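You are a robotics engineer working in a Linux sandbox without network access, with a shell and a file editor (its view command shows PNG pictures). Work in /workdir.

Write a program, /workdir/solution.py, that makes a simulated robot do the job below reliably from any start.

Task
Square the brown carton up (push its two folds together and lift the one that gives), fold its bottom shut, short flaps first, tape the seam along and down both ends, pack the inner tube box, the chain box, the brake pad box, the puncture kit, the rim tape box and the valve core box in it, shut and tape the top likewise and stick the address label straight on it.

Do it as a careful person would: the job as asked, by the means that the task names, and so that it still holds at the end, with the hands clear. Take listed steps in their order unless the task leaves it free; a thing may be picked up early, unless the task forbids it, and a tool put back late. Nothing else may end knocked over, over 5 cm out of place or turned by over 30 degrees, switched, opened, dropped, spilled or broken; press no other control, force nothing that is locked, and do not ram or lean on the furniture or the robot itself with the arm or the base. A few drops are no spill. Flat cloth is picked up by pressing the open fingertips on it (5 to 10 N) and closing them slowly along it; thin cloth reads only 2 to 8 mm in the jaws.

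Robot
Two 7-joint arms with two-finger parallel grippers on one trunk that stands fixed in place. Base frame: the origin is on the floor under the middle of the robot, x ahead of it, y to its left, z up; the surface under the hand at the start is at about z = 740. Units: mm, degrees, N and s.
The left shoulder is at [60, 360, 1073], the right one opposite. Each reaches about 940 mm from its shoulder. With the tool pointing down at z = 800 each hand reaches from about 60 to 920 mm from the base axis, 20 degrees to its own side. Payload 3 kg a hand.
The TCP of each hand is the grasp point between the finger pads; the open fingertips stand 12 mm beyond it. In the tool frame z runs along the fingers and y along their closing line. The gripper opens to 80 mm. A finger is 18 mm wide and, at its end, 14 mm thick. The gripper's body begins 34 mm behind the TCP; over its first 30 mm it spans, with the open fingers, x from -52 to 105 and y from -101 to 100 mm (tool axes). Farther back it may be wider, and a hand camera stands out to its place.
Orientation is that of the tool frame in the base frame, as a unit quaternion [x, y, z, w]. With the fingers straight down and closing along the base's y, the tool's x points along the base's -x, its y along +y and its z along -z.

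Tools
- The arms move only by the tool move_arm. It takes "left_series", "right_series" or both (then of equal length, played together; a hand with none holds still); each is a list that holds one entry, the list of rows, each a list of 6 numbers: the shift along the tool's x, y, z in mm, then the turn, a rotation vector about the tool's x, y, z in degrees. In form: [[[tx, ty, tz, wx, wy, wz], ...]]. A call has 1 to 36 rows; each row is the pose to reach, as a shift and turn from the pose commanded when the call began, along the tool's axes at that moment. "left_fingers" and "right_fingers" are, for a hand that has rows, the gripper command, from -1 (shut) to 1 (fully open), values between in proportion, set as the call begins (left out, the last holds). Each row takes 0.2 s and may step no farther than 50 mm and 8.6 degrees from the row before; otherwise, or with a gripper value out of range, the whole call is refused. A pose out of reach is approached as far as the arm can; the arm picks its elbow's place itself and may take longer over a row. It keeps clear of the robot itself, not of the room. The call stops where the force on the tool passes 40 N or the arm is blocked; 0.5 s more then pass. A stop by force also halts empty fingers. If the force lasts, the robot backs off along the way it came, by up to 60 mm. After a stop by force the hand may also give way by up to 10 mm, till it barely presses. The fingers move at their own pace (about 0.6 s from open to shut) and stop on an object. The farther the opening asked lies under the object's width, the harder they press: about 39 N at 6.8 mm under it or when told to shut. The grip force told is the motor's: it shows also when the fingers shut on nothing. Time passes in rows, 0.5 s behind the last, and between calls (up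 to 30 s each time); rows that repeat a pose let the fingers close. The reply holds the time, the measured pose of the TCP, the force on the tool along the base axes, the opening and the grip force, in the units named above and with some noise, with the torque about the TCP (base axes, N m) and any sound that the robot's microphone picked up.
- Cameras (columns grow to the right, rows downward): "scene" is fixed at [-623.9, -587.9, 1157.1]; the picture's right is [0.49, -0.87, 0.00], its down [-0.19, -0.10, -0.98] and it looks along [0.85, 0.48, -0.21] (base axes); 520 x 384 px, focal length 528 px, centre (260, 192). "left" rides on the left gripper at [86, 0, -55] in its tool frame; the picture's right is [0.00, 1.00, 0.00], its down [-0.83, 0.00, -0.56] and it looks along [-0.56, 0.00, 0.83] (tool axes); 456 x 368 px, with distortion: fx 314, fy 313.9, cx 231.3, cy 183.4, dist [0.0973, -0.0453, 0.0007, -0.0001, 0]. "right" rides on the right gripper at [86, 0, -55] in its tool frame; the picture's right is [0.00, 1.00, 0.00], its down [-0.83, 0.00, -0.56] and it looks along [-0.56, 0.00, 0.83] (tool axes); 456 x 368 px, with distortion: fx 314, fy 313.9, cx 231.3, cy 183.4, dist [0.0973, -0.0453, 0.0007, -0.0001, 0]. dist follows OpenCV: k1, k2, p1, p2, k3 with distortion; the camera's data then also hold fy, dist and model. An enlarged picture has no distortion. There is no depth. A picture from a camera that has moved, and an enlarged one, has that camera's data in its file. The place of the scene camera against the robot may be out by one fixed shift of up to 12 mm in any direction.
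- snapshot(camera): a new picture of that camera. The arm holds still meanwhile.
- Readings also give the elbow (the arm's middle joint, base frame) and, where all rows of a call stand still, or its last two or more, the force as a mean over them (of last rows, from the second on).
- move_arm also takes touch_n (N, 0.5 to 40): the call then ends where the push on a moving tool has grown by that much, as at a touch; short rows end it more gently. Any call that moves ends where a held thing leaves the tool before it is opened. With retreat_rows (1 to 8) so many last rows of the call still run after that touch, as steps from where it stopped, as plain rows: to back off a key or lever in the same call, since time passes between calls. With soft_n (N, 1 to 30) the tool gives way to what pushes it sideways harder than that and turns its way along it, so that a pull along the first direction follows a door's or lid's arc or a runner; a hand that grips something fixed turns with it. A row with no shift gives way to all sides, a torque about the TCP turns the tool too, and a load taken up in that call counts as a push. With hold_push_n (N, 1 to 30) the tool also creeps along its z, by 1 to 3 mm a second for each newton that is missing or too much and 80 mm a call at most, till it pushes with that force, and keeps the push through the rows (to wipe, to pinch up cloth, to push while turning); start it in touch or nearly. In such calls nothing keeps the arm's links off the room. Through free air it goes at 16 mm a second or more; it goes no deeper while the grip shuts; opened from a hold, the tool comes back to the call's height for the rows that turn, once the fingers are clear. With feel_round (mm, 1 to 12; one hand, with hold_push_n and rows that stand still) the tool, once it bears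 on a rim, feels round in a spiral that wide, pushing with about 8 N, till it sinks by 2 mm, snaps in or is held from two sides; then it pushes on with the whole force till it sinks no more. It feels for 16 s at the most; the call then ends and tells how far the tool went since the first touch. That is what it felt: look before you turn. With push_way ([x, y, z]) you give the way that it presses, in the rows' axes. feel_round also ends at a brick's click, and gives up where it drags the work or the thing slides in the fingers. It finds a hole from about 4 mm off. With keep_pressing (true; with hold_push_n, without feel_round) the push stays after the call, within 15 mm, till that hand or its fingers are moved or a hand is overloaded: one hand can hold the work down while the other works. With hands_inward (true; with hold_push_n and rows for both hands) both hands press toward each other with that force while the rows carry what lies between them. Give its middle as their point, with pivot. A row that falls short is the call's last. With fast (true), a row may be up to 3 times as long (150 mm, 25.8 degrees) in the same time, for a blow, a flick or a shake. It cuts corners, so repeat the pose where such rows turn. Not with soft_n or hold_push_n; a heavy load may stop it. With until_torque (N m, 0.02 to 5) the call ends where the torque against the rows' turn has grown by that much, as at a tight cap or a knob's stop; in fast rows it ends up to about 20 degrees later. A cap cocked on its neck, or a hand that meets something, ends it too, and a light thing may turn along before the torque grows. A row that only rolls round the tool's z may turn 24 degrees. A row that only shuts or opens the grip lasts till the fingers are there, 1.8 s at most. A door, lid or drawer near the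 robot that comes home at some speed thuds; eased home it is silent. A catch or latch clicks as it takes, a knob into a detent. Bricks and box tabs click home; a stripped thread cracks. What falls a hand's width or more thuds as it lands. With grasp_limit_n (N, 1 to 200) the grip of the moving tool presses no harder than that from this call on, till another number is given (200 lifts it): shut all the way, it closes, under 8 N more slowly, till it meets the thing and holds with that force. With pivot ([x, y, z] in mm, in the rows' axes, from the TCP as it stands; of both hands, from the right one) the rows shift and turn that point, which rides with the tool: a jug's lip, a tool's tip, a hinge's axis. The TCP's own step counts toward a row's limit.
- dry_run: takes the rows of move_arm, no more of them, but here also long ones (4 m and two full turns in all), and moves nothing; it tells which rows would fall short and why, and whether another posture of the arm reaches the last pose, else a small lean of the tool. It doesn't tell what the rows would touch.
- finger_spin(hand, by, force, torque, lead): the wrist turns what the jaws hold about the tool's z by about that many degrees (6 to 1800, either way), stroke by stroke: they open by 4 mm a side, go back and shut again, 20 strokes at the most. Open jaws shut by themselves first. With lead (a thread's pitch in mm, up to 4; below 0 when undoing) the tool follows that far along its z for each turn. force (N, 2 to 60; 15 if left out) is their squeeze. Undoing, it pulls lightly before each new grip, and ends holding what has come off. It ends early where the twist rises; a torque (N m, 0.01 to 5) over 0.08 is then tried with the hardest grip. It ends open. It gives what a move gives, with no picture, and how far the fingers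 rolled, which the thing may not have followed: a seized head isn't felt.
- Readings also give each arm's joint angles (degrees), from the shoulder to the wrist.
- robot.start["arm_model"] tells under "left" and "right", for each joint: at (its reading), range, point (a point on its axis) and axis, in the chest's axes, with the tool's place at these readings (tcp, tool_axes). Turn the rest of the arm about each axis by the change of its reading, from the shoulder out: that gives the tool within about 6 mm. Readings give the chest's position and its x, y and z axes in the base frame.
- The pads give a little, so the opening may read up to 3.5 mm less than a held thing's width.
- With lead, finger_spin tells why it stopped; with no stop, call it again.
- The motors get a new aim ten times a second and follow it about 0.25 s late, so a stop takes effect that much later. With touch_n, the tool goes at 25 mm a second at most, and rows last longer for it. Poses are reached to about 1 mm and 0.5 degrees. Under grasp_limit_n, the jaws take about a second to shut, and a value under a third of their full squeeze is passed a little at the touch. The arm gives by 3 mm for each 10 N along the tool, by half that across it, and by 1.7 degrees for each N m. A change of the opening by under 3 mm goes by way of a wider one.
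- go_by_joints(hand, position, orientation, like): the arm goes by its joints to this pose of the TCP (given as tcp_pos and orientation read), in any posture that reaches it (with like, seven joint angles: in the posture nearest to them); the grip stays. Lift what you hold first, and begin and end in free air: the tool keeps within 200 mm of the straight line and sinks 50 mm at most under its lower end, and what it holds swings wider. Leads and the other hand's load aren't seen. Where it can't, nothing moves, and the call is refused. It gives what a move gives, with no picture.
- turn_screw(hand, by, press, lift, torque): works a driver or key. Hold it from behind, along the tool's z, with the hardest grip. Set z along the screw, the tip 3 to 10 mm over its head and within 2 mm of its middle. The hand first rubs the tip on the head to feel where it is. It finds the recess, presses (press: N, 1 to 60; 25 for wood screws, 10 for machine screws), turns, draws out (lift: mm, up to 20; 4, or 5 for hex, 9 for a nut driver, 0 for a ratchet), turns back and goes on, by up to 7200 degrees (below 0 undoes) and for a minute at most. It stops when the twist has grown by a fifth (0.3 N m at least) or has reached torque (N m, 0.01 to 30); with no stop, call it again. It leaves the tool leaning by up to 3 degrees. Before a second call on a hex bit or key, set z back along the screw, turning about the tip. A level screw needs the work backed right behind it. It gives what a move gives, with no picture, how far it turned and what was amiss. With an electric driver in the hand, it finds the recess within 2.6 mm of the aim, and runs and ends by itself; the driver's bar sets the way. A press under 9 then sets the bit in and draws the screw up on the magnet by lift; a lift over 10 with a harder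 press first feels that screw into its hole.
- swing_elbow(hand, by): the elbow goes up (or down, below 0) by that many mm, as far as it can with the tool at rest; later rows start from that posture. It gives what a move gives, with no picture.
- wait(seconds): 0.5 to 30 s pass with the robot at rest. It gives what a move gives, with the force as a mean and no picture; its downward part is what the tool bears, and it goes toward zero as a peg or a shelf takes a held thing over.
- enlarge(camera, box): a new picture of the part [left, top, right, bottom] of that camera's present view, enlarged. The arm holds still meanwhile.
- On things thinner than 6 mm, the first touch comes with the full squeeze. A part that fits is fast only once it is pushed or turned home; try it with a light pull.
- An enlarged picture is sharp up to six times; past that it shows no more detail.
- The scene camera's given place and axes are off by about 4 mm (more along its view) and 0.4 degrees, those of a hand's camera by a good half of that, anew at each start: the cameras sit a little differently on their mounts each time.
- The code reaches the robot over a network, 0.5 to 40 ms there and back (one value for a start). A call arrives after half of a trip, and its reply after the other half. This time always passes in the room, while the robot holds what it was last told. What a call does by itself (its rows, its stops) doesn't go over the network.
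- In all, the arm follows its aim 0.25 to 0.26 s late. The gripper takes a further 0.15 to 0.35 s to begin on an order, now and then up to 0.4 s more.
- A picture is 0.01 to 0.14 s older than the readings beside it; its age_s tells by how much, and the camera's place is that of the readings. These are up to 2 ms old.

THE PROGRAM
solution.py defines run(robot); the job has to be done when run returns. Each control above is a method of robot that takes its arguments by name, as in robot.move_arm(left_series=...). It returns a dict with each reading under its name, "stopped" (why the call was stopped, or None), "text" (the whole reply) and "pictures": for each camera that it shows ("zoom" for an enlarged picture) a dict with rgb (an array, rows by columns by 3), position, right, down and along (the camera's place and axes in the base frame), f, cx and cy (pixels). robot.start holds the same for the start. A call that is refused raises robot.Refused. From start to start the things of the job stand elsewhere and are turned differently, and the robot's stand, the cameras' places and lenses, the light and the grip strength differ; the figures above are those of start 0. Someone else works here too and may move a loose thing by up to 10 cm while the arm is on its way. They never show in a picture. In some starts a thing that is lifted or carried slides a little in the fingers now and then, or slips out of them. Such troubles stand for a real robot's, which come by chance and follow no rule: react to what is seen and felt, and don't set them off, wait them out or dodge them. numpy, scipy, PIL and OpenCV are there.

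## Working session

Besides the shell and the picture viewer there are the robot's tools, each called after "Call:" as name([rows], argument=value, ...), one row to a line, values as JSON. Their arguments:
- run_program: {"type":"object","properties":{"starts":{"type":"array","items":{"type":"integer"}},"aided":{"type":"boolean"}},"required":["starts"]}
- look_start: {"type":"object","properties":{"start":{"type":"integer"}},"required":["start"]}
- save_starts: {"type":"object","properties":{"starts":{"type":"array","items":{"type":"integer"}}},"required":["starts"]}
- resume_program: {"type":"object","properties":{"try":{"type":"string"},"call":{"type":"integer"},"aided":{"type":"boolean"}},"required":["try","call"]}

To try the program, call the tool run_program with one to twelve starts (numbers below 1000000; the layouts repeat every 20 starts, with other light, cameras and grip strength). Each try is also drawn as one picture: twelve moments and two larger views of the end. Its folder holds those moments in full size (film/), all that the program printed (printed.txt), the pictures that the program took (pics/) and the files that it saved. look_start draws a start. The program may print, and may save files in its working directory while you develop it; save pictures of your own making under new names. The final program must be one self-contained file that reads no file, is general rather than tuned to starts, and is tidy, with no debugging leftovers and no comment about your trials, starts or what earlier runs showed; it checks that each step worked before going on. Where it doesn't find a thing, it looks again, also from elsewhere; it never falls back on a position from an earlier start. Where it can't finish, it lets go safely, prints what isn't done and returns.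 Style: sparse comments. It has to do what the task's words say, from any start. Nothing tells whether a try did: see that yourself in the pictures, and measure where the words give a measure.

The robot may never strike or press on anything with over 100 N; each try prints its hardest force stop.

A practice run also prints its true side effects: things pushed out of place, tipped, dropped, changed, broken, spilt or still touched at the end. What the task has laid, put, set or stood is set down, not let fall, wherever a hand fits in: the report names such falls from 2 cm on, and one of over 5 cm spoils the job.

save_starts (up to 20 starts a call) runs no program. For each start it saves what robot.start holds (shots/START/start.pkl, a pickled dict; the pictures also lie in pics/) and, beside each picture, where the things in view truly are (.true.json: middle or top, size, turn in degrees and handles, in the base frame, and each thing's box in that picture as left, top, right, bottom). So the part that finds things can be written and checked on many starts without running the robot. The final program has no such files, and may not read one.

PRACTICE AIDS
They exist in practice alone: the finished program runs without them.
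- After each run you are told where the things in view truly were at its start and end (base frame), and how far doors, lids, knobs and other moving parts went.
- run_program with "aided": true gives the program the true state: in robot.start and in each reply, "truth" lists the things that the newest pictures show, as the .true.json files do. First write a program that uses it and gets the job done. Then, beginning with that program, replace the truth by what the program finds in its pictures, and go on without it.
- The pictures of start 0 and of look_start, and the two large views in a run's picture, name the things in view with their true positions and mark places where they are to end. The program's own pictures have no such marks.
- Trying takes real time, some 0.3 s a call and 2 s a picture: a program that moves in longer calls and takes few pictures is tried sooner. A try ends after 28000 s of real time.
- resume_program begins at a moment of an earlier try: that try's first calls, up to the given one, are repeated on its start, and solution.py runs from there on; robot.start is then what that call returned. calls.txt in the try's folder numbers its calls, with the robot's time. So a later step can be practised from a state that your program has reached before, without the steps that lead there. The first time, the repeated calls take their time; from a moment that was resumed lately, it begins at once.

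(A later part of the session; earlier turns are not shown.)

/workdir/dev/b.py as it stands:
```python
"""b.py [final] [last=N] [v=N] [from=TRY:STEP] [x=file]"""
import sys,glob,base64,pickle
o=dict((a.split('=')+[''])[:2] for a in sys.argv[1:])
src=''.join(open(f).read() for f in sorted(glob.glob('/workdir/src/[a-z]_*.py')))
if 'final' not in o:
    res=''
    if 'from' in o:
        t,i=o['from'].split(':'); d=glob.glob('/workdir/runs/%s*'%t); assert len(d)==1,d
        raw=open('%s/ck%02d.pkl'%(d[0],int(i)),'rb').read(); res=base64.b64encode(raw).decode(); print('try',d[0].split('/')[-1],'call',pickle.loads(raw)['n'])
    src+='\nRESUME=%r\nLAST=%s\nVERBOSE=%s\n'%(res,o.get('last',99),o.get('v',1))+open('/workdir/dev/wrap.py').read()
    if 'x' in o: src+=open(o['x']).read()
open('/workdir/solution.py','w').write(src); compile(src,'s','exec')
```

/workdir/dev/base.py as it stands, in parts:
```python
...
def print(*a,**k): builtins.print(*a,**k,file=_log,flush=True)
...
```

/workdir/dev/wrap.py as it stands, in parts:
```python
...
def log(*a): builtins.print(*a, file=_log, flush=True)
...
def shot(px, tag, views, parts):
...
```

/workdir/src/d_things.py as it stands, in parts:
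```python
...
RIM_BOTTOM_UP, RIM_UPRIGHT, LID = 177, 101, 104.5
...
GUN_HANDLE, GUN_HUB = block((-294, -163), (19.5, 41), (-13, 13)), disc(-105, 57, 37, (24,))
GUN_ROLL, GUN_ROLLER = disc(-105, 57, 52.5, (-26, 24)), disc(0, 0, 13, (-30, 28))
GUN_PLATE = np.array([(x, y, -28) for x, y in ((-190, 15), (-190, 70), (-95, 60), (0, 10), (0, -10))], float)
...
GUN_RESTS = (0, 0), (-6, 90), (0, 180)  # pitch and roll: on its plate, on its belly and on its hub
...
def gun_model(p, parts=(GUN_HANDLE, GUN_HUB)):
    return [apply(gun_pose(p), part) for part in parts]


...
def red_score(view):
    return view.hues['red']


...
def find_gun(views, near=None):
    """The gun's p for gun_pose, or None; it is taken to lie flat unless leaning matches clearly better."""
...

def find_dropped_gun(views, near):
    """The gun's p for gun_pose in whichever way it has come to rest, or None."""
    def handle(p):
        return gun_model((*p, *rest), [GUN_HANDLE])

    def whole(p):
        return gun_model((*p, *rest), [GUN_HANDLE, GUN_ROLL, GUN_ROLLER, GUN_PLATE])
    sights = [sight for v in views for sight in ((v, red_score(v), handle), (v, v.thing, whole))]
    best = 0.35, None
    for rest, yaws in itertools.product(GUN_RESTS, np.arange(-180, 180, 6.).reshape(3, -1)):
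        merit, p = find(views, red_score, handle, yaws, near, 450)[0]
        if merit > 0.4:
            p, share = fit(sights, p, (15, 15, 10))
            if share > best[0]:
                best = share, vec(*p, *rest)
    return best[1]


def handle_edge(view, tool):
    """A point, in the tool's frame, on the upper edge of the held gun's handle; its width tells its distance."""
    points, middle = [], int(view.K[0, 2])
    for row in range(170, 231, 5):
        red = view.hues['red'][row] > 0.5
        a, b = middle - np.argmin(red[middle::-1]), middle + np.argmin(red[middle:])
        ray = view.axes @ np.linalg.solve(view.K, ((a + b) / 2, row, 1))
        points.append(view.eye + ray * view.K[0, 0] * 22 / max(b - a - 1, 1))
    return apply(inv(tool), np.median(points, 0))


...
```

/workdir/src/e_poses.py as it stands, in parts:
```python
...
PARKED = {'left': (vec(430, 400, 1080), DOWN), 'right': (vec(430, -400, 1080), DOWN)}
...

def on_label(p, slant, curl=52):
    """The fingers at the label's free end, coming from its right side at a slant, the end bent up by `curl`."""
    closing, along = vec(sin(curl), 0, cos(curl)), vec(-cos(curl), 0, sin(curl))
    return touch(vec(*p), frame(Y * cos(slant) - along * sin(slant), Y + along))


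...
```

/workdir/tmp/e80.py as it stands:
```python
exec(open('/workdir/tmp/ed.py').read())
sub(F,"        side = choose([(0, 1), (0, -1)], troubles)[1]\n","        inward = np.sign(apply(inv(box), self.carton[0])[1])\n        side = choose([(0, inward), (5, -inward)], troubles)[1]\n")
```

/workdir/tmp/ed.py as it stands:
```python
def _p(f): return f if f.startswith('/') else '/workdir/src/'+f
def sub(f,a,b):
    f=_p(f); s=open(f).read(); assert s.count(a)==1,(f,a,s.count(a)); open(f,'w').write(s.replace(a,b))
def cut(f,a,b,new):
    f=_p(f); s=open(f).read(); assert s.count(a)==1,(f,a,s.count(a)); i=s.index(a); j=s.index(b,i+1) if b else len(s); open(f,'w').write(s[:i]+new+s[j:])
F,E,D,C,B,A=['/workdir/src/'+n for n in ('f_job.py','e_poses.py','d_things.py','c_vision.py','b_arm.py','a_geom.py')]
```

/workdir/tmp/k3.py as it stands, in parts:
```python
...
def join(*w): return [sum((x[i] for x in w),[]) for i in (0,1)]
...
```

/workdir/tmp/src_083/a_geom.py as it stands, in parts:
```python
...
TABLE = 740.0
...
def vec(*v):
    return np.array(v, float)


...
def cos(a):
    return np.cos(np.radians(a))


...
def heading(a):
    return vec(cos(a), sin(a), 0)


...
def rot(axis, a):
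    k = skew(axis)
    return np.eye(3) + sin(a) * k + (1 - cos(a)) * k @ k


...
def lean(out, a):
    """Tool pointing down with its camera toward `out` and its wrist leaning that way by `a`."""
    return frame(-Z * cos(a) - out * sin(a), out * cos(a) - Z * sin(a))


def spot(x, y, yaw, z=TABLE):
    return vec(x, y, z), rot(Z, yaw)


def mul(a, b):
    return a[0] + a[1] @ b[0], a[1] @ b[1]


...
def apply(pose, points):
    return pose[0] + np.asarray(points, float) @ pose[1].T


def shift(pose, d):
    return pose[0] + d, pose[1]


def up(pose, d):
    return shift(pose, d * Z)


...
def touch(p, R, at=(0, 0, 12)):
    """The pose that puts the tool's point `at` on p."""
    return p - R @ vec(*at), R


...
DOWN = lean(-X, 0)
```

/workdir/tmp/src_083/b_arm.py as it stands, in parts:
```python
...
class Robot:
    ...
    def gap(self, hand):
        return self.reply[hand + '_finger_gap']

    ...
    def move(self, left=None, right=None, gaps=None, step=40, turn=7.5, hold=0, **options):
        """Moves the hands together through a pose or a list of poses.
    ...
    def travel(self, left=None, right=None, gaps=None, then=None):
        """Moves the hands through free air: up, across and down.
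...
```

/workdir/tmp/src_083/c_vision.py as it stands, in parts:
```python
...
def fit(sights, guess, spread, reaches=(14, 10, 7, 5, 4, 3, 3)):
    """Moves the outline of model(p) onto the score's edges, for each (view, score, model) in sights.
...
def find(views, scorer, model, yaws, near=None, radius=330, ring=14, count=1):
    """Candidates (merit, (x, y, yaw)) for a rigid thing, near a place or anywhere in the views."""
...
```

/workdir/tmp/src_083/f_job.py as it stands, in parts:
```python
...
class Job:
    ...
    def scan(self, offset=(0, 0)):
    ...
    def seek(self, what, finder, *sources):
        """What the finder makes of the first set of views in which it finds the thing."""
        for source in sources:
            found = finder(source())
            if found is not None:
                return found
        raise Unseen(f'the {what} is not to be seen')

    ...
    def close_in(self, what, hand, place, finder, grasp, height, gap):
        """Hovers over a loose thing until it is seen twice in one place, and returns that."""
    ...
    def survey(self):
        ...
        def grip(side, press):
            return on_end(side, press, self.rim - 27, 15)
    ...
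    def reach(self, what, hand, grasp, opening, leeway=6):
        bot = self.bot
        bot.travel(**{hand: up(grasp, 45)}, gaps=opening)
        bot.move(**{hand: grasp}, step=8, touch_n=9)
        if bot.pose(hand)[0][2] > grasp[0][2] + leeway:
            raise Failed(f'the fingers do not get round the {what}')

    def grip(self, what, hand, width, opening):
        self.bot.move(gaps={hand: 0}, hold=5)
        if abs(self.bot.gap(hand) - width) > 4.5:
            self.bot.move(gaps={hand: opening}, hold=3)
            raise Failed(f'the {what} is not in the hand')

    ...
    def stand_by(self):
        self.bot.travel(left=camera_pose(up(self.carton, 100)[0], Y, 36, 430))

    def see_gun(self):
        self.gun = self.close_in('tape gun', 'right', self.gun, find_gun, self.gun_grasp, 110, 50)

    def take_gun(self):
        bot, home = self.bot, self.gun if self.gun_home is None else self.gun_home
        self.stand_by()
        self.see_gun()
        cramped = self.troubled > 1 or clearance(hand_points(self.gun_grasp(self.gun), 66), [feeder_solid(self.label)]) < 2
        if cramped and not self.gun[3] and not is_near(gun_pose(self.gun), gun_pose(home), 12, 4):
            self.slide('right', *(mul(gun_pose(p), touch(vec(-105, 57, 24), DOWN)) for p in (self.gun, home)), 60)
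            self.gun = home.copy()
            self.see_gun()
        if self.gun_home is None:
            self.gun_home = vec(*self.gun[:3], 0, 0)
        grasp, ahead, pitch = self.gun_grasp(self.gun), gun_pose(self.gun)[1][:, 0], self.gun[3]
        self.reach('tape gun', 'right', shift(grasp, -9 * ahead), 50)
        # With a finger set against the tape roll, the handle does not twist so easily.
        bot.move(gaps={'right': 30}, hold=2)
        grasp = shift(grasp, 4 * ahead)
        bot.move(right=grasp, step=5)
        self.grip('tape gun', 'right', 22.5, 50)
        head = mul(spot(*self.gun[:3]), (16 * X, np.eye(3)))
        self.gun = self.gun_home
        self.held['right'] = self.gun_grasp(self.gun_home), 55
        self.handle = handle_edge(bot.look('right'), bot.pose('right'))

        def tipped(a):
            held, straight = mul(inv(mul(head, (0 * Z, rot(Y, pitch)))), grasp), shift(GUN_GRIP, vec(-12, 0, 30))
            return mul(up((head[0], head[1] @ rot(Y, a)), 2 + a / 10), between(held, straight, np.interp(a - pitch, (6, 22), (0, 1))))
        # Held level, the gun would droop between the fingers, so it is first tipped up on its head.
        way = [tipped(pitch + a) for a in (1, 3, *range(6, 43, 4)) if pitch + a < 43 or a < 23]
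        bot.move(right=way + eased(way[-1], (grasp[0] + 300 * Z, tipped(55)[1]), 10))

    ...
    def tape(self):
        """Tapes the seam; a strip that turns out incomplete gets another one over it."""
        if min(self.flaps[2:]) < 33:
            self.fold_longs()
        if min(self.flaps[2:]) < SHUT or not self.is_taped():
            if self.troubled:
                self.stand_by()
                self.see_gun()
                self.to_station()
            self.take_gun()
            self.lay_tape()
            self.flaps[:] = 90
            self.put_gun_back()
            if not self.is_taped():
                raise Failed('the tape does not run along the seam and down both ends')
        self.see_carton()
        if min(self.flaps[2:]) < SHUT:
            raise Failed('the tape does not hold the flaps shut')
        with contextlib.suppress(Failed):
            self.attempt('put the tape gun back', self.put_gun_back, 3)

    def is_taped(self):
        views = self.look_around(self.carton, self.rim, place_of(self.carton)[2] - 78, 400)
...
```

View /workdir/tmp/m.png

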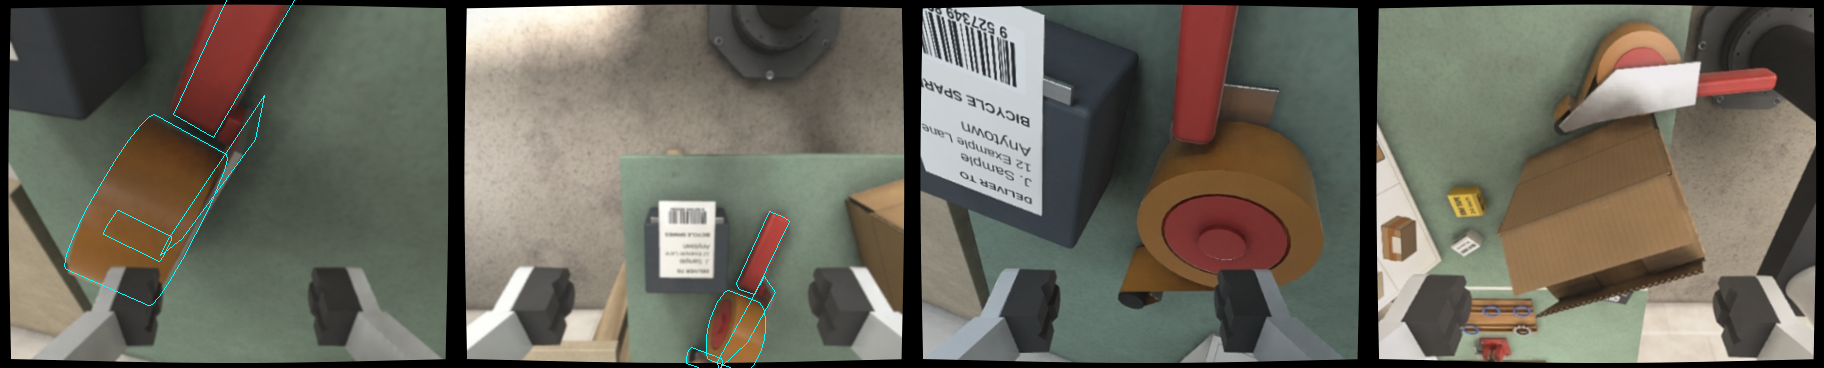

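```bash
cd /workdir; cat > tmp/e1.py <<'EOF'
exec(open('/workdir/tmp/ed.py').read())
cut(D,"def find_dropped_gun","def handle_edge",'''def find_tumbled_gun(views, near, edge):
    """The gun's p for gun_pose in whichever way it has come to rest on the bench, or None."""
    def handle(p):
        return gun_model((*p, *rest), [np.minimum(GUN_HANDLE, (-203, 99, 99)) if rest[1] == 180 else GUN_HANDLE])

    def whole(p):
        return gun_model((*p, *rest), [GUN_HANDLE, GUN_ROLL, GUN_ROLLER, GUN_PLATE])
    sights = [sight for v in views for sight in ((v, red_score(v), handle), (v, v.thing, whole))]
    best = 0.35, None
    for rest, yaws in itertools.product(GUN_RESTS, np.arange(-180, 180, 6.).reshape(3, -1)):
        merit, p = find(views, red_score, handle, yaws, near, 450)[0]
        if merit > 0.4 and apply(spot(*p), -90 * X)[0] > edge:
            p, share = fit(sights, p, (15, 15, 10))
            if share > best[0]:
                best = share, vec(*p, *rest)
    return best[1]


''')
sub(E,'''def on_label(p, slant''','''def on_tail(p, a, tilt=0):
    """The hand at the end of the handle of a gun that lies on either side and is raised by a on its head."""
    head = mul(spot(*p[:3]), (13 * X, rot(Y, a)))
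    return apply(head, (-288, 30 * cos(p[4]), 29)), lean(-cos(p[4]) * heading(p[2]), tilt * cos(p[4]))


def on_label(p, slant''')
sub(F,'''        self.gun = self.close_in('tape gun', 'right', self.gun, find_gun, self.gun_grasp, 110, 50)
''','''        for again in (True, False):
            try:
                self.gun = self.close_in('tape gun', 'right', self.gun, find_gun, self.gun_grasp, 110, 50)
                return
            except Unseen:
                if not again:
                    raise
                self.right_gun()

    def right_gun(self):
        """Gets a gun that has tumbled to lie on its side plate again."""
        p = self.seek('tape gun', lambda views: find_tumbled_gun(views, self.gun, self.edge), self.scan)
        self.gun = vec(*p[:3], 0, 0)
        self.stand_by()
        if p[4] == 90:
            push = [mul(spot(*p[:3]), touch(vec(-108, y, z), DOWN)) for y, z in ((-52, 92), (-30, 92), (40, 100))]
            self.bot.travel(right=push[0], gaps=0, then={'right': push})
            self.bot.move(right=push, step=5, touch_n=9)
        elif p[4] == 180:
            self.turn_gun(p, self.gun_home)
            self.gun = self.gun_home.copy()

    def turn_gun(self, p, goal):
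        """Lifts the gun by the end of its handle, so that it swings down between the fingers, and lays it on its other side."""
        bot = self.bot
        self.reach('tape gun', 'right', on_tail(p, 0), 50)
        self.grip('tape gun', 'right', 22.5, 50)
        bot.move(right=[on_tail(p, a) for a in range(5, 66, 5)] + [up(on_tail(p, 80), 100)], step=15)
        bot.travel(right=up(on_tail(goal, 80), 100), then={'right': [on_tail(goal, 75, 20), on_tail(goal, 0)]})
        bot.move(right=up(on_tail(goal, 78, 20), 20), step=10, turn=3, hold=3)
        bot.move(right=[on_tail(goal, a, a / 4) for a in range(75, -1, -5)], step=10, hold=1)
        bot.move(gaps={'right': 55}, hold=3)
''')
sub(F,'''        self.bot.move(gaps={hand: 0}, hold=5)
        if abs(self.bot.gap(hand) - width) > 4.5:
''','''        with contextlib.suppress(Failed):
            self.bot.move(gaps={hand: 0}, hold=5)
        if self.bot.reply['stopped'] or abs(self.bot.gap(hand) - width) > 4.5:
''')
EOF
python3 tmp/e1.py
cat > tmp/xg.py <<'EOF'

def experiment(job, px):
    bot = job.bot
    job.survey()
    job.bot.above = TABLE + 205
    bot.travel(left=PARKED['left'])
    job.carton = spot(500, 100, 30); job.rim = RIM_UPRIGHT
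    job.see_gun(); home = job.gun_home = job.gun.copy()
    def state(tag):
        vs = job.scan(); p = find_tumbled_gun(vs, job.gun, job.edge); t = px.truth.get('red tape gun')
        log('STATE', tag, p, find_gun(vs, job.gun), t and (t['centre'], t['yaw'], t['tilt'])); shot(px, 'scan' + tag, vs, None)
        return p
    job.turn_gun(job.gun, vec(home[0] - 20, home[1] + 130, home[2], 0, 180))
    p = state('flipped')
    try: log('PLAIN', job.close_in('tape gun', 'right', job.gun, find_gun, job.gun_grasp, 110, 50))
    except Failed as e: log('PLAIN', e)
    job.stand_by()
    job.turn_gun(p, home)
    state('back'); log('HOME', home)
EOF
python3 dev/b.py x=tmp/xg.py
```

```text
(no output)
```

Call:
run_program(starts=[118,116], aided=true)

```text
start 118: the program ran to its end; ended at 45 s after 42 calls; force stops 0; side effects: address label feed is still touched; picture: runs/084_start118/film.png
truly, at the start (base frame, mm): brown carton middle [606.0, 203.0, 742.0], turned -79.0 degrees; inner tube box middle [784.0, 269.0, 761.0], turned -107.0 degrees; brown carton inside top [562.0, 194.0, 818.0], turned -79.0 degrees; chain box middle [499.0, 507.0, 754.0], turned -104.0 degrees; brake pad box middle [577.0, 378.0, 755.0], turned 142.0 degrees; puncture kit middle [727.0, 404.0, 751.0], turned -47.0 degrees; rim tape box middle [829.0, 399.0, 752.0], turned -122.0 degrees; valve core box middle [726.0, 484.0, 752.0], turned -177.0 degrees; address label middle [505.0, -300.0, 815.0], turned -91.0 degrees; brown carton back bottom flap middle [547.0, 39.0, 751.0], turned to 0.0 degrees (shut 90.0, open 0.0); brown carton right bottom flap middle [558.0, 5.0, 744.0], turned to -0.0 degrees (shut 90.0, open 0.0); brown carton back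 wall middle [634.0, 56.0, 751.0], turned to 178.0 degrees (shut 90.0, open 0.0); brown carton front bottom flap middle [519.0, 186.0, 742.0], turned to 0.0 degrees (shut 90.0, open 0.0); brown carton left bottom flap middle [516.0, 221.0, 748.0], turned to 0.0 degrees (shut 90.0, open 0.0); brown carton back top flap middle [722.0, 72.0, 751.0], turned to 0.0 degrees (shut 90.0, open 0.0); red tape gun middle [632.0, -141.0, 769.0], turned 1.0 degrees
truly, at the end (base frame, mm): brown carton middle [606.0, 203.0, 742.0], turned -79.0 degrees; inner tube box middle [784.0, 269.0, 761.0], turned -107.0 degrees; brown carton inside top [562.0, 194.0, 818.0], turned -79.0 degrees; chain box middle [499.0, 507.0, 754.0], turned -104.0 degrees; brake pad box middle [577.0, 378.0, 755.0], turned 142.0 degrees; puncture kit middle [727.0, 404.0, 751.0], turned -47.0 degrees; rim tape box middle [829.0, 399.0, 752.0], turned -122.0 degrees; valve core box middle [726.0, 484.0, 752.0], turned -177.0 degrees; address label middle [505.0, -300.0, 815.0], turned -91.0 degrees; label feeder middle [531.0, -301.0, 777.0], turned -91.0 degrees; red tape gun middle [632.0, -141.0, 769.0], turned 1.0 degrees; brown carton right bottom flap middle [558.0, 5.0, 744.0], turned to -0.0 degrees (shut 90.0, open 0.0); brown carton back bottom flap middle [547.0, 39.0, 751.0], turned to 0.0 degrees (shut 90.0, open 0.0); brown carton back wall middle [634.0, 56.0, 751.0], turned to 178.0 degrees (shut 90.0, open 0.0); brown carton back top flap middle [722.0, 72.0, 751.0], turned to 0.0 degrees (shut 90.0, open 0.0); brown carton front bottom flap middle [519.0, 186.0, 742.0], turned to 0.0 degrees (shut 90.0, open 0.0)
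truly, parts that move: brown carton back bottom flap turns from 90 (shut) to 0 (open) degrees: 0 at the start, 0 to 0 on the way, 0 at the end; brown carton right bottom flap turns from 90 (shut) to 0 (open) degrees: -0 at the start, -0 to -0 on the way, -0 at the end; brown carton back wall turns from 90 (shut) to 0 (open) degrees: 178 at the start, 178 to 178 on the way, 178 at the end; brown carton front bottom flap turns from 90 (shut) to 0 (open) degrees: 0 at the start, 0 to 0 on the way, 0 at the end; brown carton left bottom flap turns from 90 (shut) to 0 (open) degrees: 0 at the start, 0 to 0 on the way, 0 at the end; brown carton back top flap turns from 90 (shut) to 0 (open) degrees: 0 at the start, 0 to 0 on the way, 0 at the end; brown carton left wall turns from 90 (shut) to 0 (open) degrees: 2 at the start, 2 to 2 on the way, 2 at the end; brown carton left top flap turns from 90 (shut) to 0 (open) degrees: 0 at the start, 0 to 0 on the way, 0 at the end

start 116: the program ran to its end; ended at 110 s after 60 calls; force stops 0; side effects: tape gun on the floor; picture: runs/084_start116/film.png
truly, at the start (base frame, mm): brown carton middle [614.0, 18.0, 742.0], turned -92.0 degrees; inner tube box middle [579.0, 225.0, 761.0], turned 163.0 degrees; brown carton inside top [570.0, 20.0, 818.0], turned -92.0 degrees; chain box middle [539.0, 366.0, 754.0], turned -17.0 degrees; brake pad box middle [724.0, 203.0, 755.0], turned -63.0 degrees; puncture kit middle [638.0, 344.0, 751.0], turned 93.0 degrees; rim tape box middle [803.0, 114.0, 752.0], turned -85.0 degrees; valve core box middle [830.0, 219.0, 752.0], turned 37.0 degrees; address label middle [647.0, -467.0, 815.0], turned -96.0 degrees; brown carton back wall middle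 [609.0, -131.0, 751.0], turned to 178.0 degrees (shut 90.0, open 0.0); brown carton back bottom flap middle [520.0, -128.0, 751.0], turned to 0.0 degrees (shut 90.0, open 0.0); brown carton back top flap middle [697.0, -135.0, 751.0], turned to 0.0 degrees (shut 90.0, open 0.0); brown carton front bottom flap middle [526.0, 22.0, 742.0], turned to 0.0 degrees (shut 90.0, open 0.0); red tape gun middle [664.0, -303.0, 769.0], turned -5.0 degrees; brown carton left wall middle [616.0, 53.0, 748.0], turned to 2.0 degrees (shut 90.0, open 0.0); brown carton left bottom flap middle [531.0, 57.0, 748.0], turned to 0.0 degrees (shut 90.0, open 0.0)
truly, at the end (base frame, mm): brown carton middle [609.0, 20.0, 742.0], turned -89.0 degrees; inner tube box middle [579.0, 225.0, 761.0], turned 163.0 degrees; brown carton inside top [565.0, 20.0, 818.0], turned -89.0 degrees; chain box middle [539.0, 366.0, 754.0], turned -17.0 degrees; brake pad box middle [724.0, 203.0, 755.0], turned -63.0 degrees; puncture kit middle [638.0, 344.0, 751.0], turned 93.0 degrees; rim tape box middle [803.0, 114.0, 752.0], turned -85.0 degrees; valve core box middle [830.0, 219.0, 752.0], turned 37.0 degrees; address label middle [647.0, -467.0, 815.0], turned -96.0 degrees; brown carton left top flap middle [694.0, 56.0, 748.0], turned to 0.0 degrees (shut 90.0, open 0.0); brown carton left wall middle [609.0, 56.0, 748.0], turned to 2.0 degrees (shut 90.0, open 0.0); brown carton front top flap middle [698.0, 21.0, 742.0], turned to -0.0 degrees (shut 90.0, open 0.0); brown carton left bottom flap middle [524.0, 55.0, 748.0], turned to 0.0 degrees (shut 90.0, open 0.0); brown carton front bottom flap middle [520.0, 19.0, 742.0], turned to 0.2 degrees (shut 90.0, open 0.0); brown carton back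 top flap middle [700.0, -128.0, 751.0], turned to 0.0 degrees (shut 90.0, open 0.0); leaflet middle [1005.0, 75.0, 873.0], turned -88.0 degrees
truly, parts that move: brown carton back wall turns from 90 (shut) to 0 (open) degrees: 178 at the start, 178 to 178 on the way, 178 at the end; brown carton back bottom flap turns from 90 (shut) to 0 (open) degrees: 0 at the start, 0 to 0.2 on the way, 0.2 at the end; brown carton back top flap turns from 90 (shut) to 0 (open) degrees: 0 at the start, 0 to 0 on the way, 0 at the end; brown carton front bottom flap turns from 90 (shut) to 0 (open) degrees: 0 at the start, 0 to 0.2 on the way, 0.2 at the end; brown carton left wall turns from 90 (shut) to 0 (open) degrees: 2 at the start, 2 to 2 on the way, 2 at the end; brown carton left bottom flap turns from 90 (shut) to 0 (open) degrees: 0 at the start, 0 to 0 on the way, 0 at the end; brown carton right bottom flap turns from 90 (shut) to 0 (open) degrees: -0 at the start, -0 to 0.2 on the way, 0.2 at the end; brown carton right wall turns from 90 (shut) to 0 (open) degrees: 2 at the start, 2 to 2 on the way, 2 at the end
```

```bash
cd /workdir; for s in 118 116; do grep -v 'choose\|find_box' runs/084_start$s/log.txt | sed 's/  */ /g' | cut -c1-200 | tail -42; echo; done
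```

```text
 1 move 2s l [ 382 330 1138] F[-0.2 0. -0.2] g80 [-7, -29, 10, 135, 5, 94, 0] r [ 382 -300 1138] F[ 0. -0.3 0.7] g80 [22, -29, -11, 134, -1, 94, 13] 
 4 move 5s l [ 547 330 1122] F[-0.3 -0.7 0.1] g80 r [ 548 -302 1123] F[-0.5 -0.3 1.2] g80 
 7 move 7s l [ 550 22 1118] F[-0.2 0.6 -0.2] g80 [10, 13, 26, 95, 0, 81, 36] 
 9 move 9s l [ 381 18 1140] F[-0.2 -0.7 -0.5] g80 
 10 find_flat [605.9 200.8 10.8] err [-0.1 -2.2] -0.2 0.4s
 10 find_gun [ 772.5 -185.2 1.4 0. 0. ] err [-0.7 0.3] 0.4 0.5s
 10 find_label [ 504.1 -298.1 -0.5] err [-0.9 1.9] 0.5 0.3s
 11 move 14s l [ 310 420 1140] F[ 0.5 0.2 -0.5] g80 [-5, -42, -5, 144, -5, 98, -8] r [ 310 -210 1138] F[ 0.4 0.2 -0.2] g80 [28, -37, -2, 141, 7, 93, 25] 
 14 move 16s l [ 477 420 1120] F[ 0.6 -0.1 0.6] g80 r [ 478 -212 1120] F[-0.5 0.8 0. ] g80 
 17 move 19s l [ 478 111 1120] F[-0.3 -0.3 1.5] g80 [12, -8, 17, 118, 6, 77, 26] 
 19 move 21s l [ 314 110 1138] F[-0.2 0.3 0. ] g80 
 21 move 23s l [ 442 260 1140] F[0.5 0.6 0.3] g80 r [ 442 -368 1140] F[ 0. -0.3 -0.1] g80 
 24 move 25s l [ 607 259 1122] F[-0.5 -0.2 0.9] g80 r [ 608 -371 1121] F[-1. 0.6 0.1] g80 
 27 move 28s l [ 606 -50 1121] F[0.1 0.9 0.4] g80 [26, 31, 14, 67, -2, 90, 39] 
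 29 move 30s l [ 443 -49 1139] F[0.9 0.8 0.3] g80 
 31 move 34s l [ 432 400 1079] F[-1.1 -0.1 0.4] g80 [3, -31, -8, 148, -4, 64, -2] 
 32 move 37s r [ 604 -157 972] F[-0.5 0.4 -0.6] g50 
 33 move 38s r [ 603 -155 882] F[ 1.1 -0.3 0.3] g50 
 34 find_gun [ 771. -183.4 1.5 0. 0. ] err [-2.2 1.9] 0.5 0.1s
 35 move 39s r [ 602 -155 881] F[ 0.4 -0.9 -0.3] g50 
 36 find_gun [ 770.2 -185. 1.4 0. 0. ] err [-2.9 0.6] 0.4 0.1s
 37 move 41s r [ 494 -163 957] F[ 0.8 -0.3 0. ] g50 
 38 move 42s r [ 494 -162 813] F[-0.6 0. 0.9] g50 
 39 move 45s l [ 432 399 1079] F[-0.1 -1. 0.3] g80 [3, -31, -8, 148, -4, 64, -2] r [ 495 -163 781] F[ 0.2 -0.4 0. ] g50 [29, 23, -4, 140, 4, 17, 20] stopped in row 6 (right hand): the force on the too
FAILED Failed('the fingers do not get round the tape gun') [('experiment', 2190), ('turn_gun', 1650), ('reach', 1424)]
 left [ 432.2 399.3 1078.8] aim [ 432.2 399.3 1078.8] [ 3. -31. -8. 148. -4. 64. -2.]
 right [ 495.3 -163. 780.7] aim [ 495.3 -163. 780.7] [ 29. 23. -4. 140. 4. 17. 20.]
end C[606.0, 203.0, 742.0] y-79.0 t0 bbf=0 btf=0 bw=178 fbf=0 rbf=-0 rtf=-0 rw=2

 15 move 19s r [ 634 -315 882] F[-0.2 -0.6 -0.4] g50 
 16 find_gun [ 796.7 -360.9 -4.7 0. 0. ] err [-2.8 1.4] 0.3 0.1s
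 17 move 20s r [ 526 -309 960] F[ 0.1 0.4 -0.7] g50 
 18 move 22s r [ 525 -308 815] F[0. 0. 0.6] g50 
 19 move 24s r [ 524 -308 770] F[ 0.2 -0.8 0.2] g50 
 20 move 26s r [ 524 -308 770] F[ 0.2 -0.3 0.5] g22 T[-3 5 8] 
 21 move 34s r [ 791 -330 1128] F[ 0.3 -0.3 -3.6] g22 T[ 9 45 0] [5, 37, -4, 57, 2, 87, 6] 
 22 move 40s r [ 769 -265 1128] F[ 0.2 0. -4.5] g22 T[ 7 46 -4] [-6, 33, 21, 64, -12, 84, -147] 
 23 move 41s r [ 766 -260 1128] F[-0.6 -0.2 -3.7] g22 T[ 8 46 -6] 
 24 move 44s r [ 757 -259 1048] F[ 0.3 0.9 -4.3] g22 T[ 2 20 3] [-8, 20, 19, 102, -16, 41, -156] 
 25 move 52s r [ 527 -241 865] F[-0.2 0.5 -3.9] g22 T[ 9 48 2] [-8, 10, 21, 144, -13, 22, -151] 
 26 move 55s r [ 501 -238 774] F[-0.4 -0.9 14.2] g22 T[ 24 -37 -4] [-5, 24, 16, 142, -21, 17, -145] 
 27 move 58s r [ 501 -238 776] F[ 0.1 -0.1 0.5] g55 
 27 SOUND ['heard: thud, thud']
 28 move 64s l [ 383 333 1136] F[ 0.1 -0.3 0.3] g80 [6, -29, -1, 136, 1, 93, 4] r [ 380 -296 1115] F[-0.7 0.3 -0.4] g80 [-32, -36, 35, 138, 17, 92, -16] 
 29 move 65s l [ 382 330 1138] F[ 0.1 -0.3 0.9] g80 r [ 376 -299 1131] F[ 0.6 -0.1 -0.6] g80 
 32 move 67s l [ 547 330 1121] F[-0.3 0.4 0.1] g80 r [ 548 -299 1121] F[-0.3 0. -0.1] g80 
 35 move 70s l [ 548 18 1120] F[-0.1 0.2 0.1] g80 [21, 12, 14, 95, 2, 81, 34] 
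 37 move 72s l [ 380 22 1142] F[-0.3 -0.4 0.8] g80 
 38 find_gun None 2.2s
STATE flipped [826.5 -38.1 -67.2 -6. 90. ] None ([664.0, -303.0, 769.0], -5.0, 0)
 39 move 78s r [ 632 -315 968] F[-0.1 0.6 -0.8] g50 
 40 move 79s r [ 630 -314 882] F[-1.1 0.2 0.3] g50 
 41 find_gun None 0.6s
 42 move 81s r [ 634 -315 1070] F[ 1.2 0.4 -0.7] g80 
 43 find_gun None 0.4s
 44 move 85s l [ 382 328 1138] F[ 0. -0.7 0.2] g80 [9, -29, -4, 135, 0, 94, 6] r [ 381 -298 1141] F[-0.9 0.1 0. ] g80 [-31, -34, 32, 134, 16, 97, -7] 
 47 move 88s l [ 549 332 1120] F[-0.6 0.2 0.1] g80 r [ 547 -302 1119] F[-0.7 0.1 0.6] g80 
 50 move 91s l [ 545 18 1122] F[0.2 0.4 0. ] g80 [24, 11, 11, 95, 3, 81, 34] 
 52 move 94s l [ 383 20 1140] F[0.1 0.1 0.5] g80 
 53 find_gun None 2.2s
PLAIN the tape gun is not to be seen
 54 move 99s l [ 504 265 1136] F[ 0.1 -0.2 0.9] g80 [24, -20, -12, 129, -2, 69, -76] 
 55 move 104s r [688 130 958] F[-0.2 0.5 -0.3] g50 [33, 69, 18, 26, -16, 87, 96] 
 55 TEXT right hand out of reach, approached as far as the arm can: row 13 (row 13: the arm is stretched; short by 46.0 mm and 6.0 degrees)
 56 go_b 108s r [ 663 42 1020] F[ 0.1 -0.1 -0.4] g50 [74, 70, -86, 67, 70, 97, 52] 
 57 move 110s r [689 117 994] F[ 1. -1.4 -0.3] g50 
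 57 TEXT right hand out of reach, approached as far as the arm can: row 3 (row 3: the arm is stretched; short by 33.0 mm and 4.0 degrees)
FAILED Short('the right hand fell short of a pose') [('experiment', 2195), ('turn_gun', 1650), ('reach', 1421), ('travel', 448), ('move', 370)]
 left [ 502.9 265. 1136.3] aim [ 500. 265. 1135.7] [ 24. -20. -12. 130. -2. 69. -76.]
 right [689.3 117.1 993.5] aim [689.3 117.1 993.5] [ 50. 76. -74. 23. 71. 98. 83.]
end C[609.0, 20.0, 742.0] y-89.0 t0 btf=0 fbf=0.2 ftf=-0 lbf=0 ltf=0 lw=2
```

View /workdir/runs/084_start116/film.png

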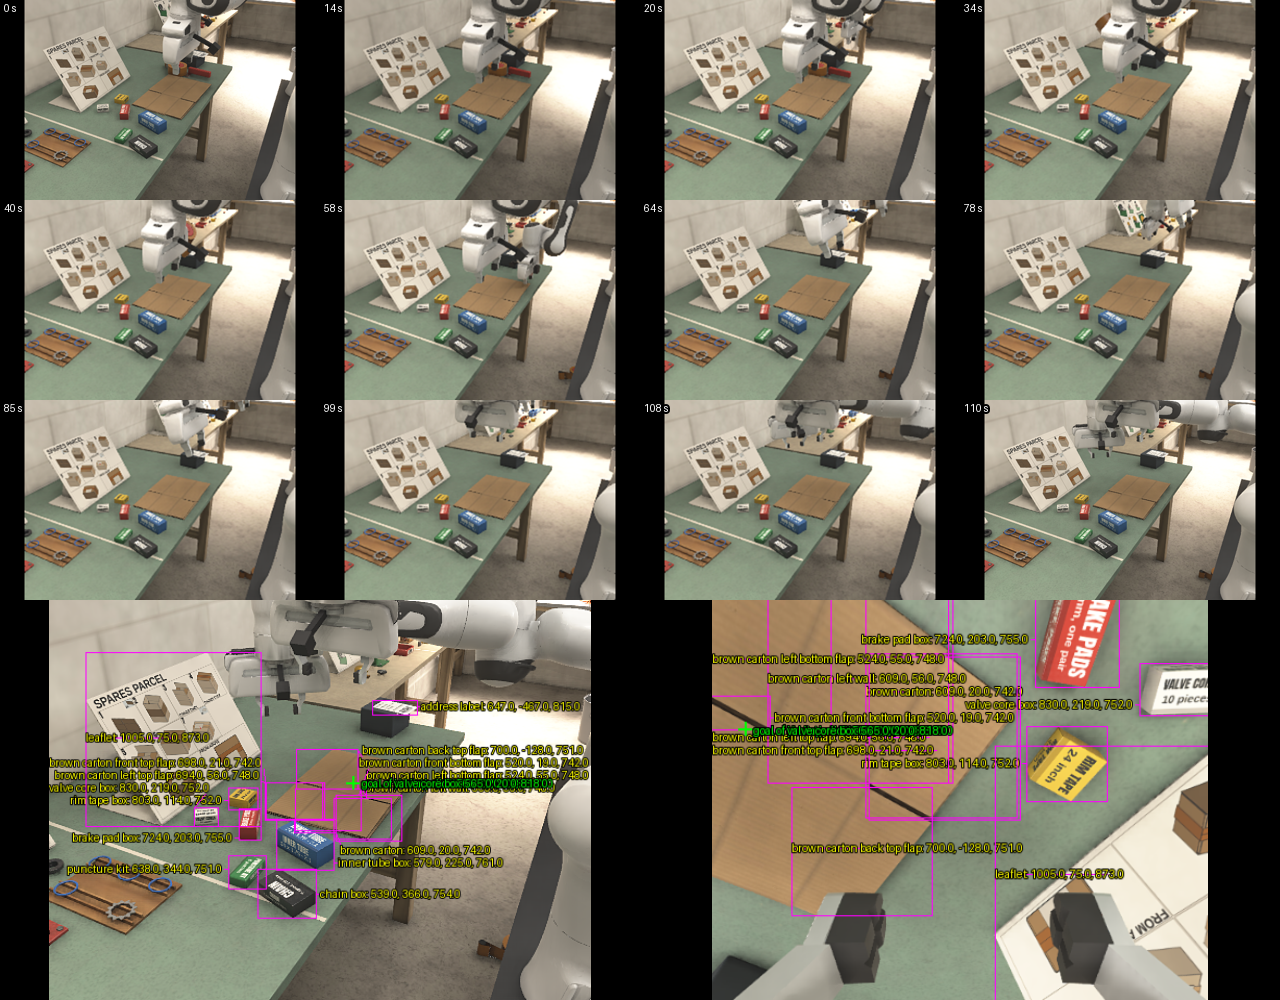

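```bash
cd /workdir; cat > tmp/e1.py <<'EOF'
exec(open('/workdir/tmp/ed.py').read())
cut(E,'def on_tail','def on_label','''def on_tail(p, a):
    """The hand at the end of the handle of a gun that lies on either side and is raised by a on its head."""
    head, ahead = mul(spot(*p[:3]), (13 * X, rot(Y, a))), heading(p[2])
    R = rot(ahead, np.interp(a, (0, 20), (-8, 0))) @ rot(head[1][:, 1], np.interp(a, (0, 60, 90), (0, -30, 0)))
    return apply(head, (-288, 30 * cos(p[4]), 32)), R @ lean(-cos(p[4]) * ahead, 0)


''')
cut(F,'    def turn_gun','    def take_gun','''    def turn_gun(self, p, goal):
        """Raises the gun by the end of its handle, which turns between the fingers, and lays it on its other side."""
        bot = self.bot
        rising, sinking = ([on_tail(q, a) for a in range(0, 61, 5)] + [up(on_tail(q, 90), 90)] for q in (p, goal))
        bot.travel(right=up(rising[0], 45), gaps=50, then={'right': rising[::4] + rising[-1:]})
        self.reach('tape gun', 'right', rising[0], 50)
        self.grip('tape gun', 'right', 22.5, 50)
        bot.move(right=rising, step=15)
        bot.travel(right=sinking[-1])
        bot.move(right=sinking[::-1], step=12, hold=1)
        bot.move(gaps={'right': 55}, hold=3)

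''')
EOF
python3 tmp/e1.py
python3 - <<'EOF'
exec(''.join(open('/workdir/src/'+f).read() for f in ('a_geom.py','b_arm.py','c_vision.py','d_things.py','e_poses.py')))
np.set_printoptions(precision=2,suppress=True)
for r in (0,180):
  for a in (0,30,60,90):
    p,R=on_tail(vec(800,0,0,0,r),a); g=rot(Y,a)[:,0]; print(r,a,p,'z',R[:,2],'x',R[:,0],'gun dir in tool',g@R)
EOF
```

```text
0 0 [525.  30. 772.] z [ 0.   -0.14 -0.99] x [-1.  0.  0.] gun dir in tool [-1.  0.  0.]
0 30 [579.58  30.   911.71] z [ 0.26  0.   -0.97] x [-0.97  0.   -0.26] gun dir in tool [-0.71  0.    0.71]
0 60 [ 696.71   30.   1005.42] z [ 0.5   0.   -0.87] x [-0.87  0.   -0.5 ] gun dir in tool [-0.  0.  1.]
0 90 [ 845.   30. 1028.] z [ 0.  0. -1.] x [-1.  0.  0.] gun dir in tool [-0.  0.  1.]
180 0 [525. -30. 772.] z [ 0.   -0.14 -0.99] x [1. 0. 0.] gun dir in tool [1. 0. 0.]
180 30 [579.58 -30.   911.71] z [ 0.26  0.   -0.97] x [0.97 0.   0.26] gun dir in tool [0.71 0.   0.71]
180 60 [ 696.71  -30.   1005.42] z [ 0.5   0.   -0.87] x [0.87 0.   0.5 ] gun dir in tool [0. 0. 1.]
180 90 [ 845.  -30. 1028.] z [ 0.  0. -1.] x [1. 0. 0.] gun dir in tool [0. 0. 1.]
```

```bash
cd /workdir; sed -i 's/home\[0\] - 20, home\[1\] + 130/home[0], home[1] + 100/' tmp/xg.py; python3 dev/b.py x=tmp/xg.py
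```

```text
(no output)
```

Call:
run_program(starts=[118,116], aided=true)

```text
start 118: the program ran to its end; ended at 73 s after 49 calls; force stops 0; side effects: tape gun is still touched; picture: runs/085_start118/film.png
truly, at the start (base frame, mm): brown carton middle [606.0, 203.0, 742.0], turned -79.0 degrees; inner tube box middle [784.0, 269.0, 761.0], turned -107.0 degrees; brown carton inside top [562.0, 194.0, 818.0], turned -79.0 degrees; chain box middle [499.0, 507.0, 754.0], turned -104.0 degrees; brake pad box middle [577.0, 378.0, 755.0], turned 142.0 degrees; puncture kit middle [727.0, 404.0, 751.0], turned -47.0 degrees; rim tape box middle [829.0, 399.0, 752.0], turned -122.0 degrees; valve core box middle [726.0, 484.0, 752.0], turned -177.0 degrees; address label middle [505.0, -300.0, 815.0], turned -91.0 degrees; brown carton back bottom flap middle [547.0, 39.0, 751.0], turned to 0.0 degrees (shut 90.0, open 0.0); brown carton right bottom flap middle [558.0, 5.0, 744.0], turned to -0.0 degrees (shut 90.0, open 0.0); brown carton back wall middle [634.0, 56.0, 751.0], turned to 178.0 degrees (shut 90.0, open 0.0); brown carton front bottom flap middle [519.0, 186.0, 742.0], turned to 0.0 degrees (shut 90.0, open 0.0); brown carton left bottom flap middle [516.0, 221.0, 748.0], turned to 0.0 degrees (shut 90.0, open 0.0); brown carton back top flap middle [722.0, 72.0, 751.0], turned to 0.0 degrees (shut 90.0, open 0.0); red tape gun middle [632.0, -141.0, 769.0], turned 1.0 degrees
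truly, at the end (base frame, mm): brown carton middle [606.0, 203.0, 742.0], turned -79.0 degrees; inner tube box middle [784.0, 269.0, 761.0], turned -107.0 degrees; brown carton inside top [562.0, 194.0, 818.0], turned -79.0 degrees; chain box middle [499.0, 507.0, 754.0], turned -104.0 degrees; brake pad box middle [577.0, 378.0, 755.0], turned 142.0 degrees; puncture kit middle [727.0, 404.0, 751.0], turned -47.0 degrees; rim tape box middle [829.0, 399.0, 752.0], turned -122.0 degrees; valve core box middle [726.0, 484.0, 752.0], turned -177.0 degrees; address label middle [505.0, -300.0, 815.0], turned -91.0 degrees; red tape gun middle [741.0, -118.0, 1021.0], turned 136.0 degrees; brown carton left bottom flap middle [516.0, 221.0, 748.0], turned to 0.0 degrees (shut 90.0, open 0.0); brown carton left wall middle [599.0, 237.0, 748.0], turned to 2.0 degrees (shut 90.0, open 0.0); brown carton front bottom flap middle [519.0, 186.0, 742.0], turned to 0.0 degrees (shut 90.0, open 0.0); brown carton left top flap middle [683.0, 253.0, 748.0], turned to 0.0 degrees (shut 90.0, open 0.0)
truly, parts that move: brown carton back bottom flap turns from 90 (shut) to 0 (open) degrees: 0 at the start, 0 to 0 on the way, 0 at the end; brown carton right bottom flap turns from 90 (shut) to 0 (open) degrees: -0 at the start, -0 to -0 on the way, -0 at the end; brown carton back wall turns from 90 (shut) to 0 (open) degrees: 178 at the start, 178 to 178 on the way, 178 at the end; brown carton front bottom flap turns from 90 (shut) to 0 (open) degrees: 0 at the start, 0 to 0 on the way, 0 at the end; brown carton left bottom flap turns from 90 (shut) to 0 (open) degrees: 0 at the start, 0 to 0 on the way, 0 at the end; brown carton back top flap turns from 90 (shut) to 0 (open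) degrees: 0 at the start, 0 to 0 on the way, 0 at the end; brown carton left wall turns from 90 (shut) to 0 (open) degrees: 2 at the start, 2 to 2 on the way, 2 at the end; brown carton left top flap turns from 90 (shut) to 0 (open) degrees: 0 at the start, 0 to 0 on the way, 0 at the end

start 116: the program ran to its end; ended at 45 s after 29 calls; force stops 0; side effects: tape gun is still touched; picture: runs/085_start116/film.png
truly, at the start (base frame, mm): brown carton middle [614.0, 18.0, 742.0], turned -92.0 degrees; inner tube box middle [579.0, 225.0, 761.0], turned 163.0 degrees; brown carton inside top [570.0, 20.0, 818.0], turned -92.0 degrees; chain box middle [539.0, 366.0, 754.0], turned -17.0 degrees; brake pad box middle [724.0, 203.0, 755.0], turned -63.0 degrees; puncture kit middle [638.0, 344.0, 751.0], turned 93.0 degrees; rim tape box middle [803.0, 114.0, 752.0], turned -85.0 degrees; valve core box middle [830.0, 219.0, 752.0], turned 37.0 degrees; address label middle [647.0, -467.0, 815.0], turned -96.0 degrees; brown carton back wall middle [609.0, -131.0, 751.0], turned to 178.0 degrees (shut 90.0, open 0.0); brown carton back bottom flap middle [520.0, -128.0, 751.0], turned to 0.0 degrees (shut 90.0, open 0.0); brown carton back top flap middle [697.0, -135.0, 751.0], turned to 0.0 degrees (shut 90.0, open 0.0); brown carton front bottom flap middle [526.0, 22.0, 742.0], turned to 0.0 degrees (shut 90.0, open 0.0); red tape gun middle [664.0, -303.0, 769.0], turned -5.0 degrees; brown carton left wall middle [616.0, 53.0, 748.0], turned to 2.0 degrees (shut 90.0, open 0.0); brown carton left bottom flap middle [531.0, 57.0, 748.0], turned to 0.0 degrees (shut 90.0, open 0.0)
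truly, at the end (base frame, mm): brown carton middle [614.0, 18.0, 742.0], turned -92.0 degrees; inner tube box middle [579.0, 225.0, 761.0], turned 163.0 degrees; brown carton inside top [570.0, 20.0, 818.0], turned -92.0 degrees; chain box middle [539.0, 366.0, 754.0], turned -17.0 degrees; brake pad box middle [724.0, 203.0, 755.0], turned -63.0 degrees; puncture kit middle [638.0, 344.0, 751.0], turned 93.0 degrees; rim tape box middle [803.0, 114.0, 752.0], turned -85.0 degrees; valve core box middle [830.0, 219.0, 752.0], turned 37.0 degrees; address label middle [647.0, -467.0, 815.0], turned -96.0 degrees; red tape gun middle [781.0, -298.0, 1009.0], turned 142.0 degrees; label feeder middle [673.0, -470.0, 777.0], turned -96.0 degrees; brown carton back top flap middle [697.0, -135.0, 751.0], turned to 0.0 degrees (shut 90.0, open 0.0)
truly, parts that move: brown carton back wall turns from 90 (shut) to 0 (open) degrees: 178 at the start, 178 to 178 on the way, 178 at the end; brown carton back bottom flap turns from 90 (shut) to 0 (open) degrees: 0 at the start, 0 to 0 on the way, 0 at the end; brown carton back top flap turns from 90 (shut) to 0 (open) degrees: 0 at the start, 0 to 0 on the way, 0 at the end; brown carton front bottom flap turns from 90 (shut) to 0 (open) degrees: 0 at the start, 0 to 0 on the way, 0 at the end; brown carton left wall turns from 90 (shut) to 0 (open) degrees: 2 at the start, 2 to 2 on the way, 2 at the end; brown carton left bottom flap turns from 90 (shut) to 0 (open) degrees: 0 at the start, 0 to 0 on the way, 0 at the end; brown carton right bottom flap turns from 90 (shut) to 0 (open) degrees: -0 at the start, -0 to -0 on the way, -0 at the end; brown carton right wall turns from 90 (shut) to 0 (open) degrees: 2 at the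 start, 2 to 2 on the way, 2 at the end
```

```bash
cd /workdir; for s in 118 116; do grep 'STATE\|PLAIN\|HOME\|FAILED\|SOUND\|TEXT\|g22\|g23\|stopped\|find_gun' runs/085_start$s/log.txt | sed 's/  */ /g' | cut -c1-200 | tail -42; echo; done
```

```text
 10 find_gun [ 772.4 -184.6 1.6 0. 0. ] err [-0.8 0.6] 0.6 0.5s
 34 find_gun [ 769.9 -184.2 1.4 0. 0. ] err [-3.2 1.4] 0.4 0.2s
 36 find_gun [ 770.2 -184.1 1.4 0. 0. ] err [-3. 1.4] 0.4 0.2s
 41 move 56s r [ 495 -161 773] F[-1.2 1.9 2.7] g22 T[-20 1 -21] 
 42 move 64s r [ 791 -156 1100] F[ 0.3 0.1 -5.2] g22 T[ 8 18 0] [18, 38, -4, 59, 1, 77, 14] 
 43 move 65s r [ 804 -155 1111] F[ 0.7 -0.4 -3.3] g22 T[10 18 -3] 
 43 TEXT right hand out of reach, approached as far as the arm can: row 2 (row 2: the arm is stretched; short by 12.0 mm and 2.0 degrees)
 44 move 70s r [ 785 -119 1115] F[-0.5 0. -4.6] g22 T[ 9 13 -1] [15, 56, 12, 26, -10, 98, -131] 
 44 TEXT right hand out of reach, approached as far as the arm can: row 22 (row 22: the arm is stretched; short by 10.0 mm and 8.0 degrees)
 45 go_b 72s r [ 753 -127 1177] F[-0.8 0.8 -4.6] g22 T[12 12 0] [21, 40, -4, 44, 3, 95, -104] 
 46 move 73s r [ 771 -123 1156] F[ 0.4 -0.6 -4.6] g22 T[ 7 14 3] 
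 46 TEXT right hand out of reach, approached as far as the arm can: row 3 (row 3: the arm is stretched; short by 6.0 mm and 4.0 degrees)
FAILED Short('the right hand fell short of a pose') [('experiment', 2192), ('turn_gun', 1656), ('travel', 448), ('move', 370)]

 10 find_gun [ 799.3 -362.1 -4.8 0. 0. ] err [-0.3 0.3] 0.2 0.4s
 14 find_gun [ 797. -360.2 -4.6 0. 0. ] err [-2.7 2. ] 0.4 0.2s
 16 find_gun [ 796.4 -361.2 -4.7 0. 0. ] err [-3.2 1.2] 0.3 0.2s
 21 move 27s r [ 526 -307 772] F[0. 0.4 2.3] g22 T[-17 4 -9] 
 22 move 34s r [ 820 -334 1101] F[ 0.1 0.1 -4.1] g22 T[10 18 -5] [0, 39, 3, 59, -2, 77, 7] 
 23 move 36s r [ 833 -335 1110] F[-0.4 0.9 -3.4] g22 T[ 9 19 -1] 
 23 TEXT right hand out of reach, approached as far as the arm can: row 2 (row 2: the arm is stretched; short by 14.0 mm and 2.0 degrees)
 24 move 41s r [ 823 -298 1115] F[ 0.1 0.2 -4.1] g22 T[10 15 -1] [-1, 56, 19, 26, -16, 98, -147] 
 24 TEXT right hand out of reach, approached as far as the arm can: row 23 (row 23: the arm is stretched; short by 6.0 mm and 6.0 degrees)
 25 go_b 43s r [ 791 -308 1176] F[ 0. -0.3 -4.1] g22 T[ 7 16 2] [7, 42, -6, 42, 4, 96, -113] 
 26 move 44s r [ 814 -301 1145] F[ 0.7 0.8 -3.7] g22 T[ 6 15 -7] 
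 26 TEXT right hand out of reach, approached as far as the arm can: row 5 (row 5: the arm is stretched; short by 11.0 mm and 7.0 degrees)
FAILED Short('the right hand fell short of a pose') [('experiment', 2192), ('turn_gun', 1656), ('travel', 448), ('move', 370)]
```

```bash
cd /workdir; cat > tmp/e1.py <<'EOF'
exec(open('/workdir/tmp/ed.py').read())
sub(E,'(0, 60, 90), (0, -30, 0)','(0, 65, 90), (0, -38, 0)')
sub(F,"range(0, 61, 5)] + [up(on_tail(q, 90), 90)]","range(0, 66, 5)] + [shift(on_tail(q, 90), 90 * Z - 170 * heading(q[2]))]")
EOF
python3 tmp/e1.py; python3 dev/b.py x=tmp/xg.py
```

```text
(no output)
```

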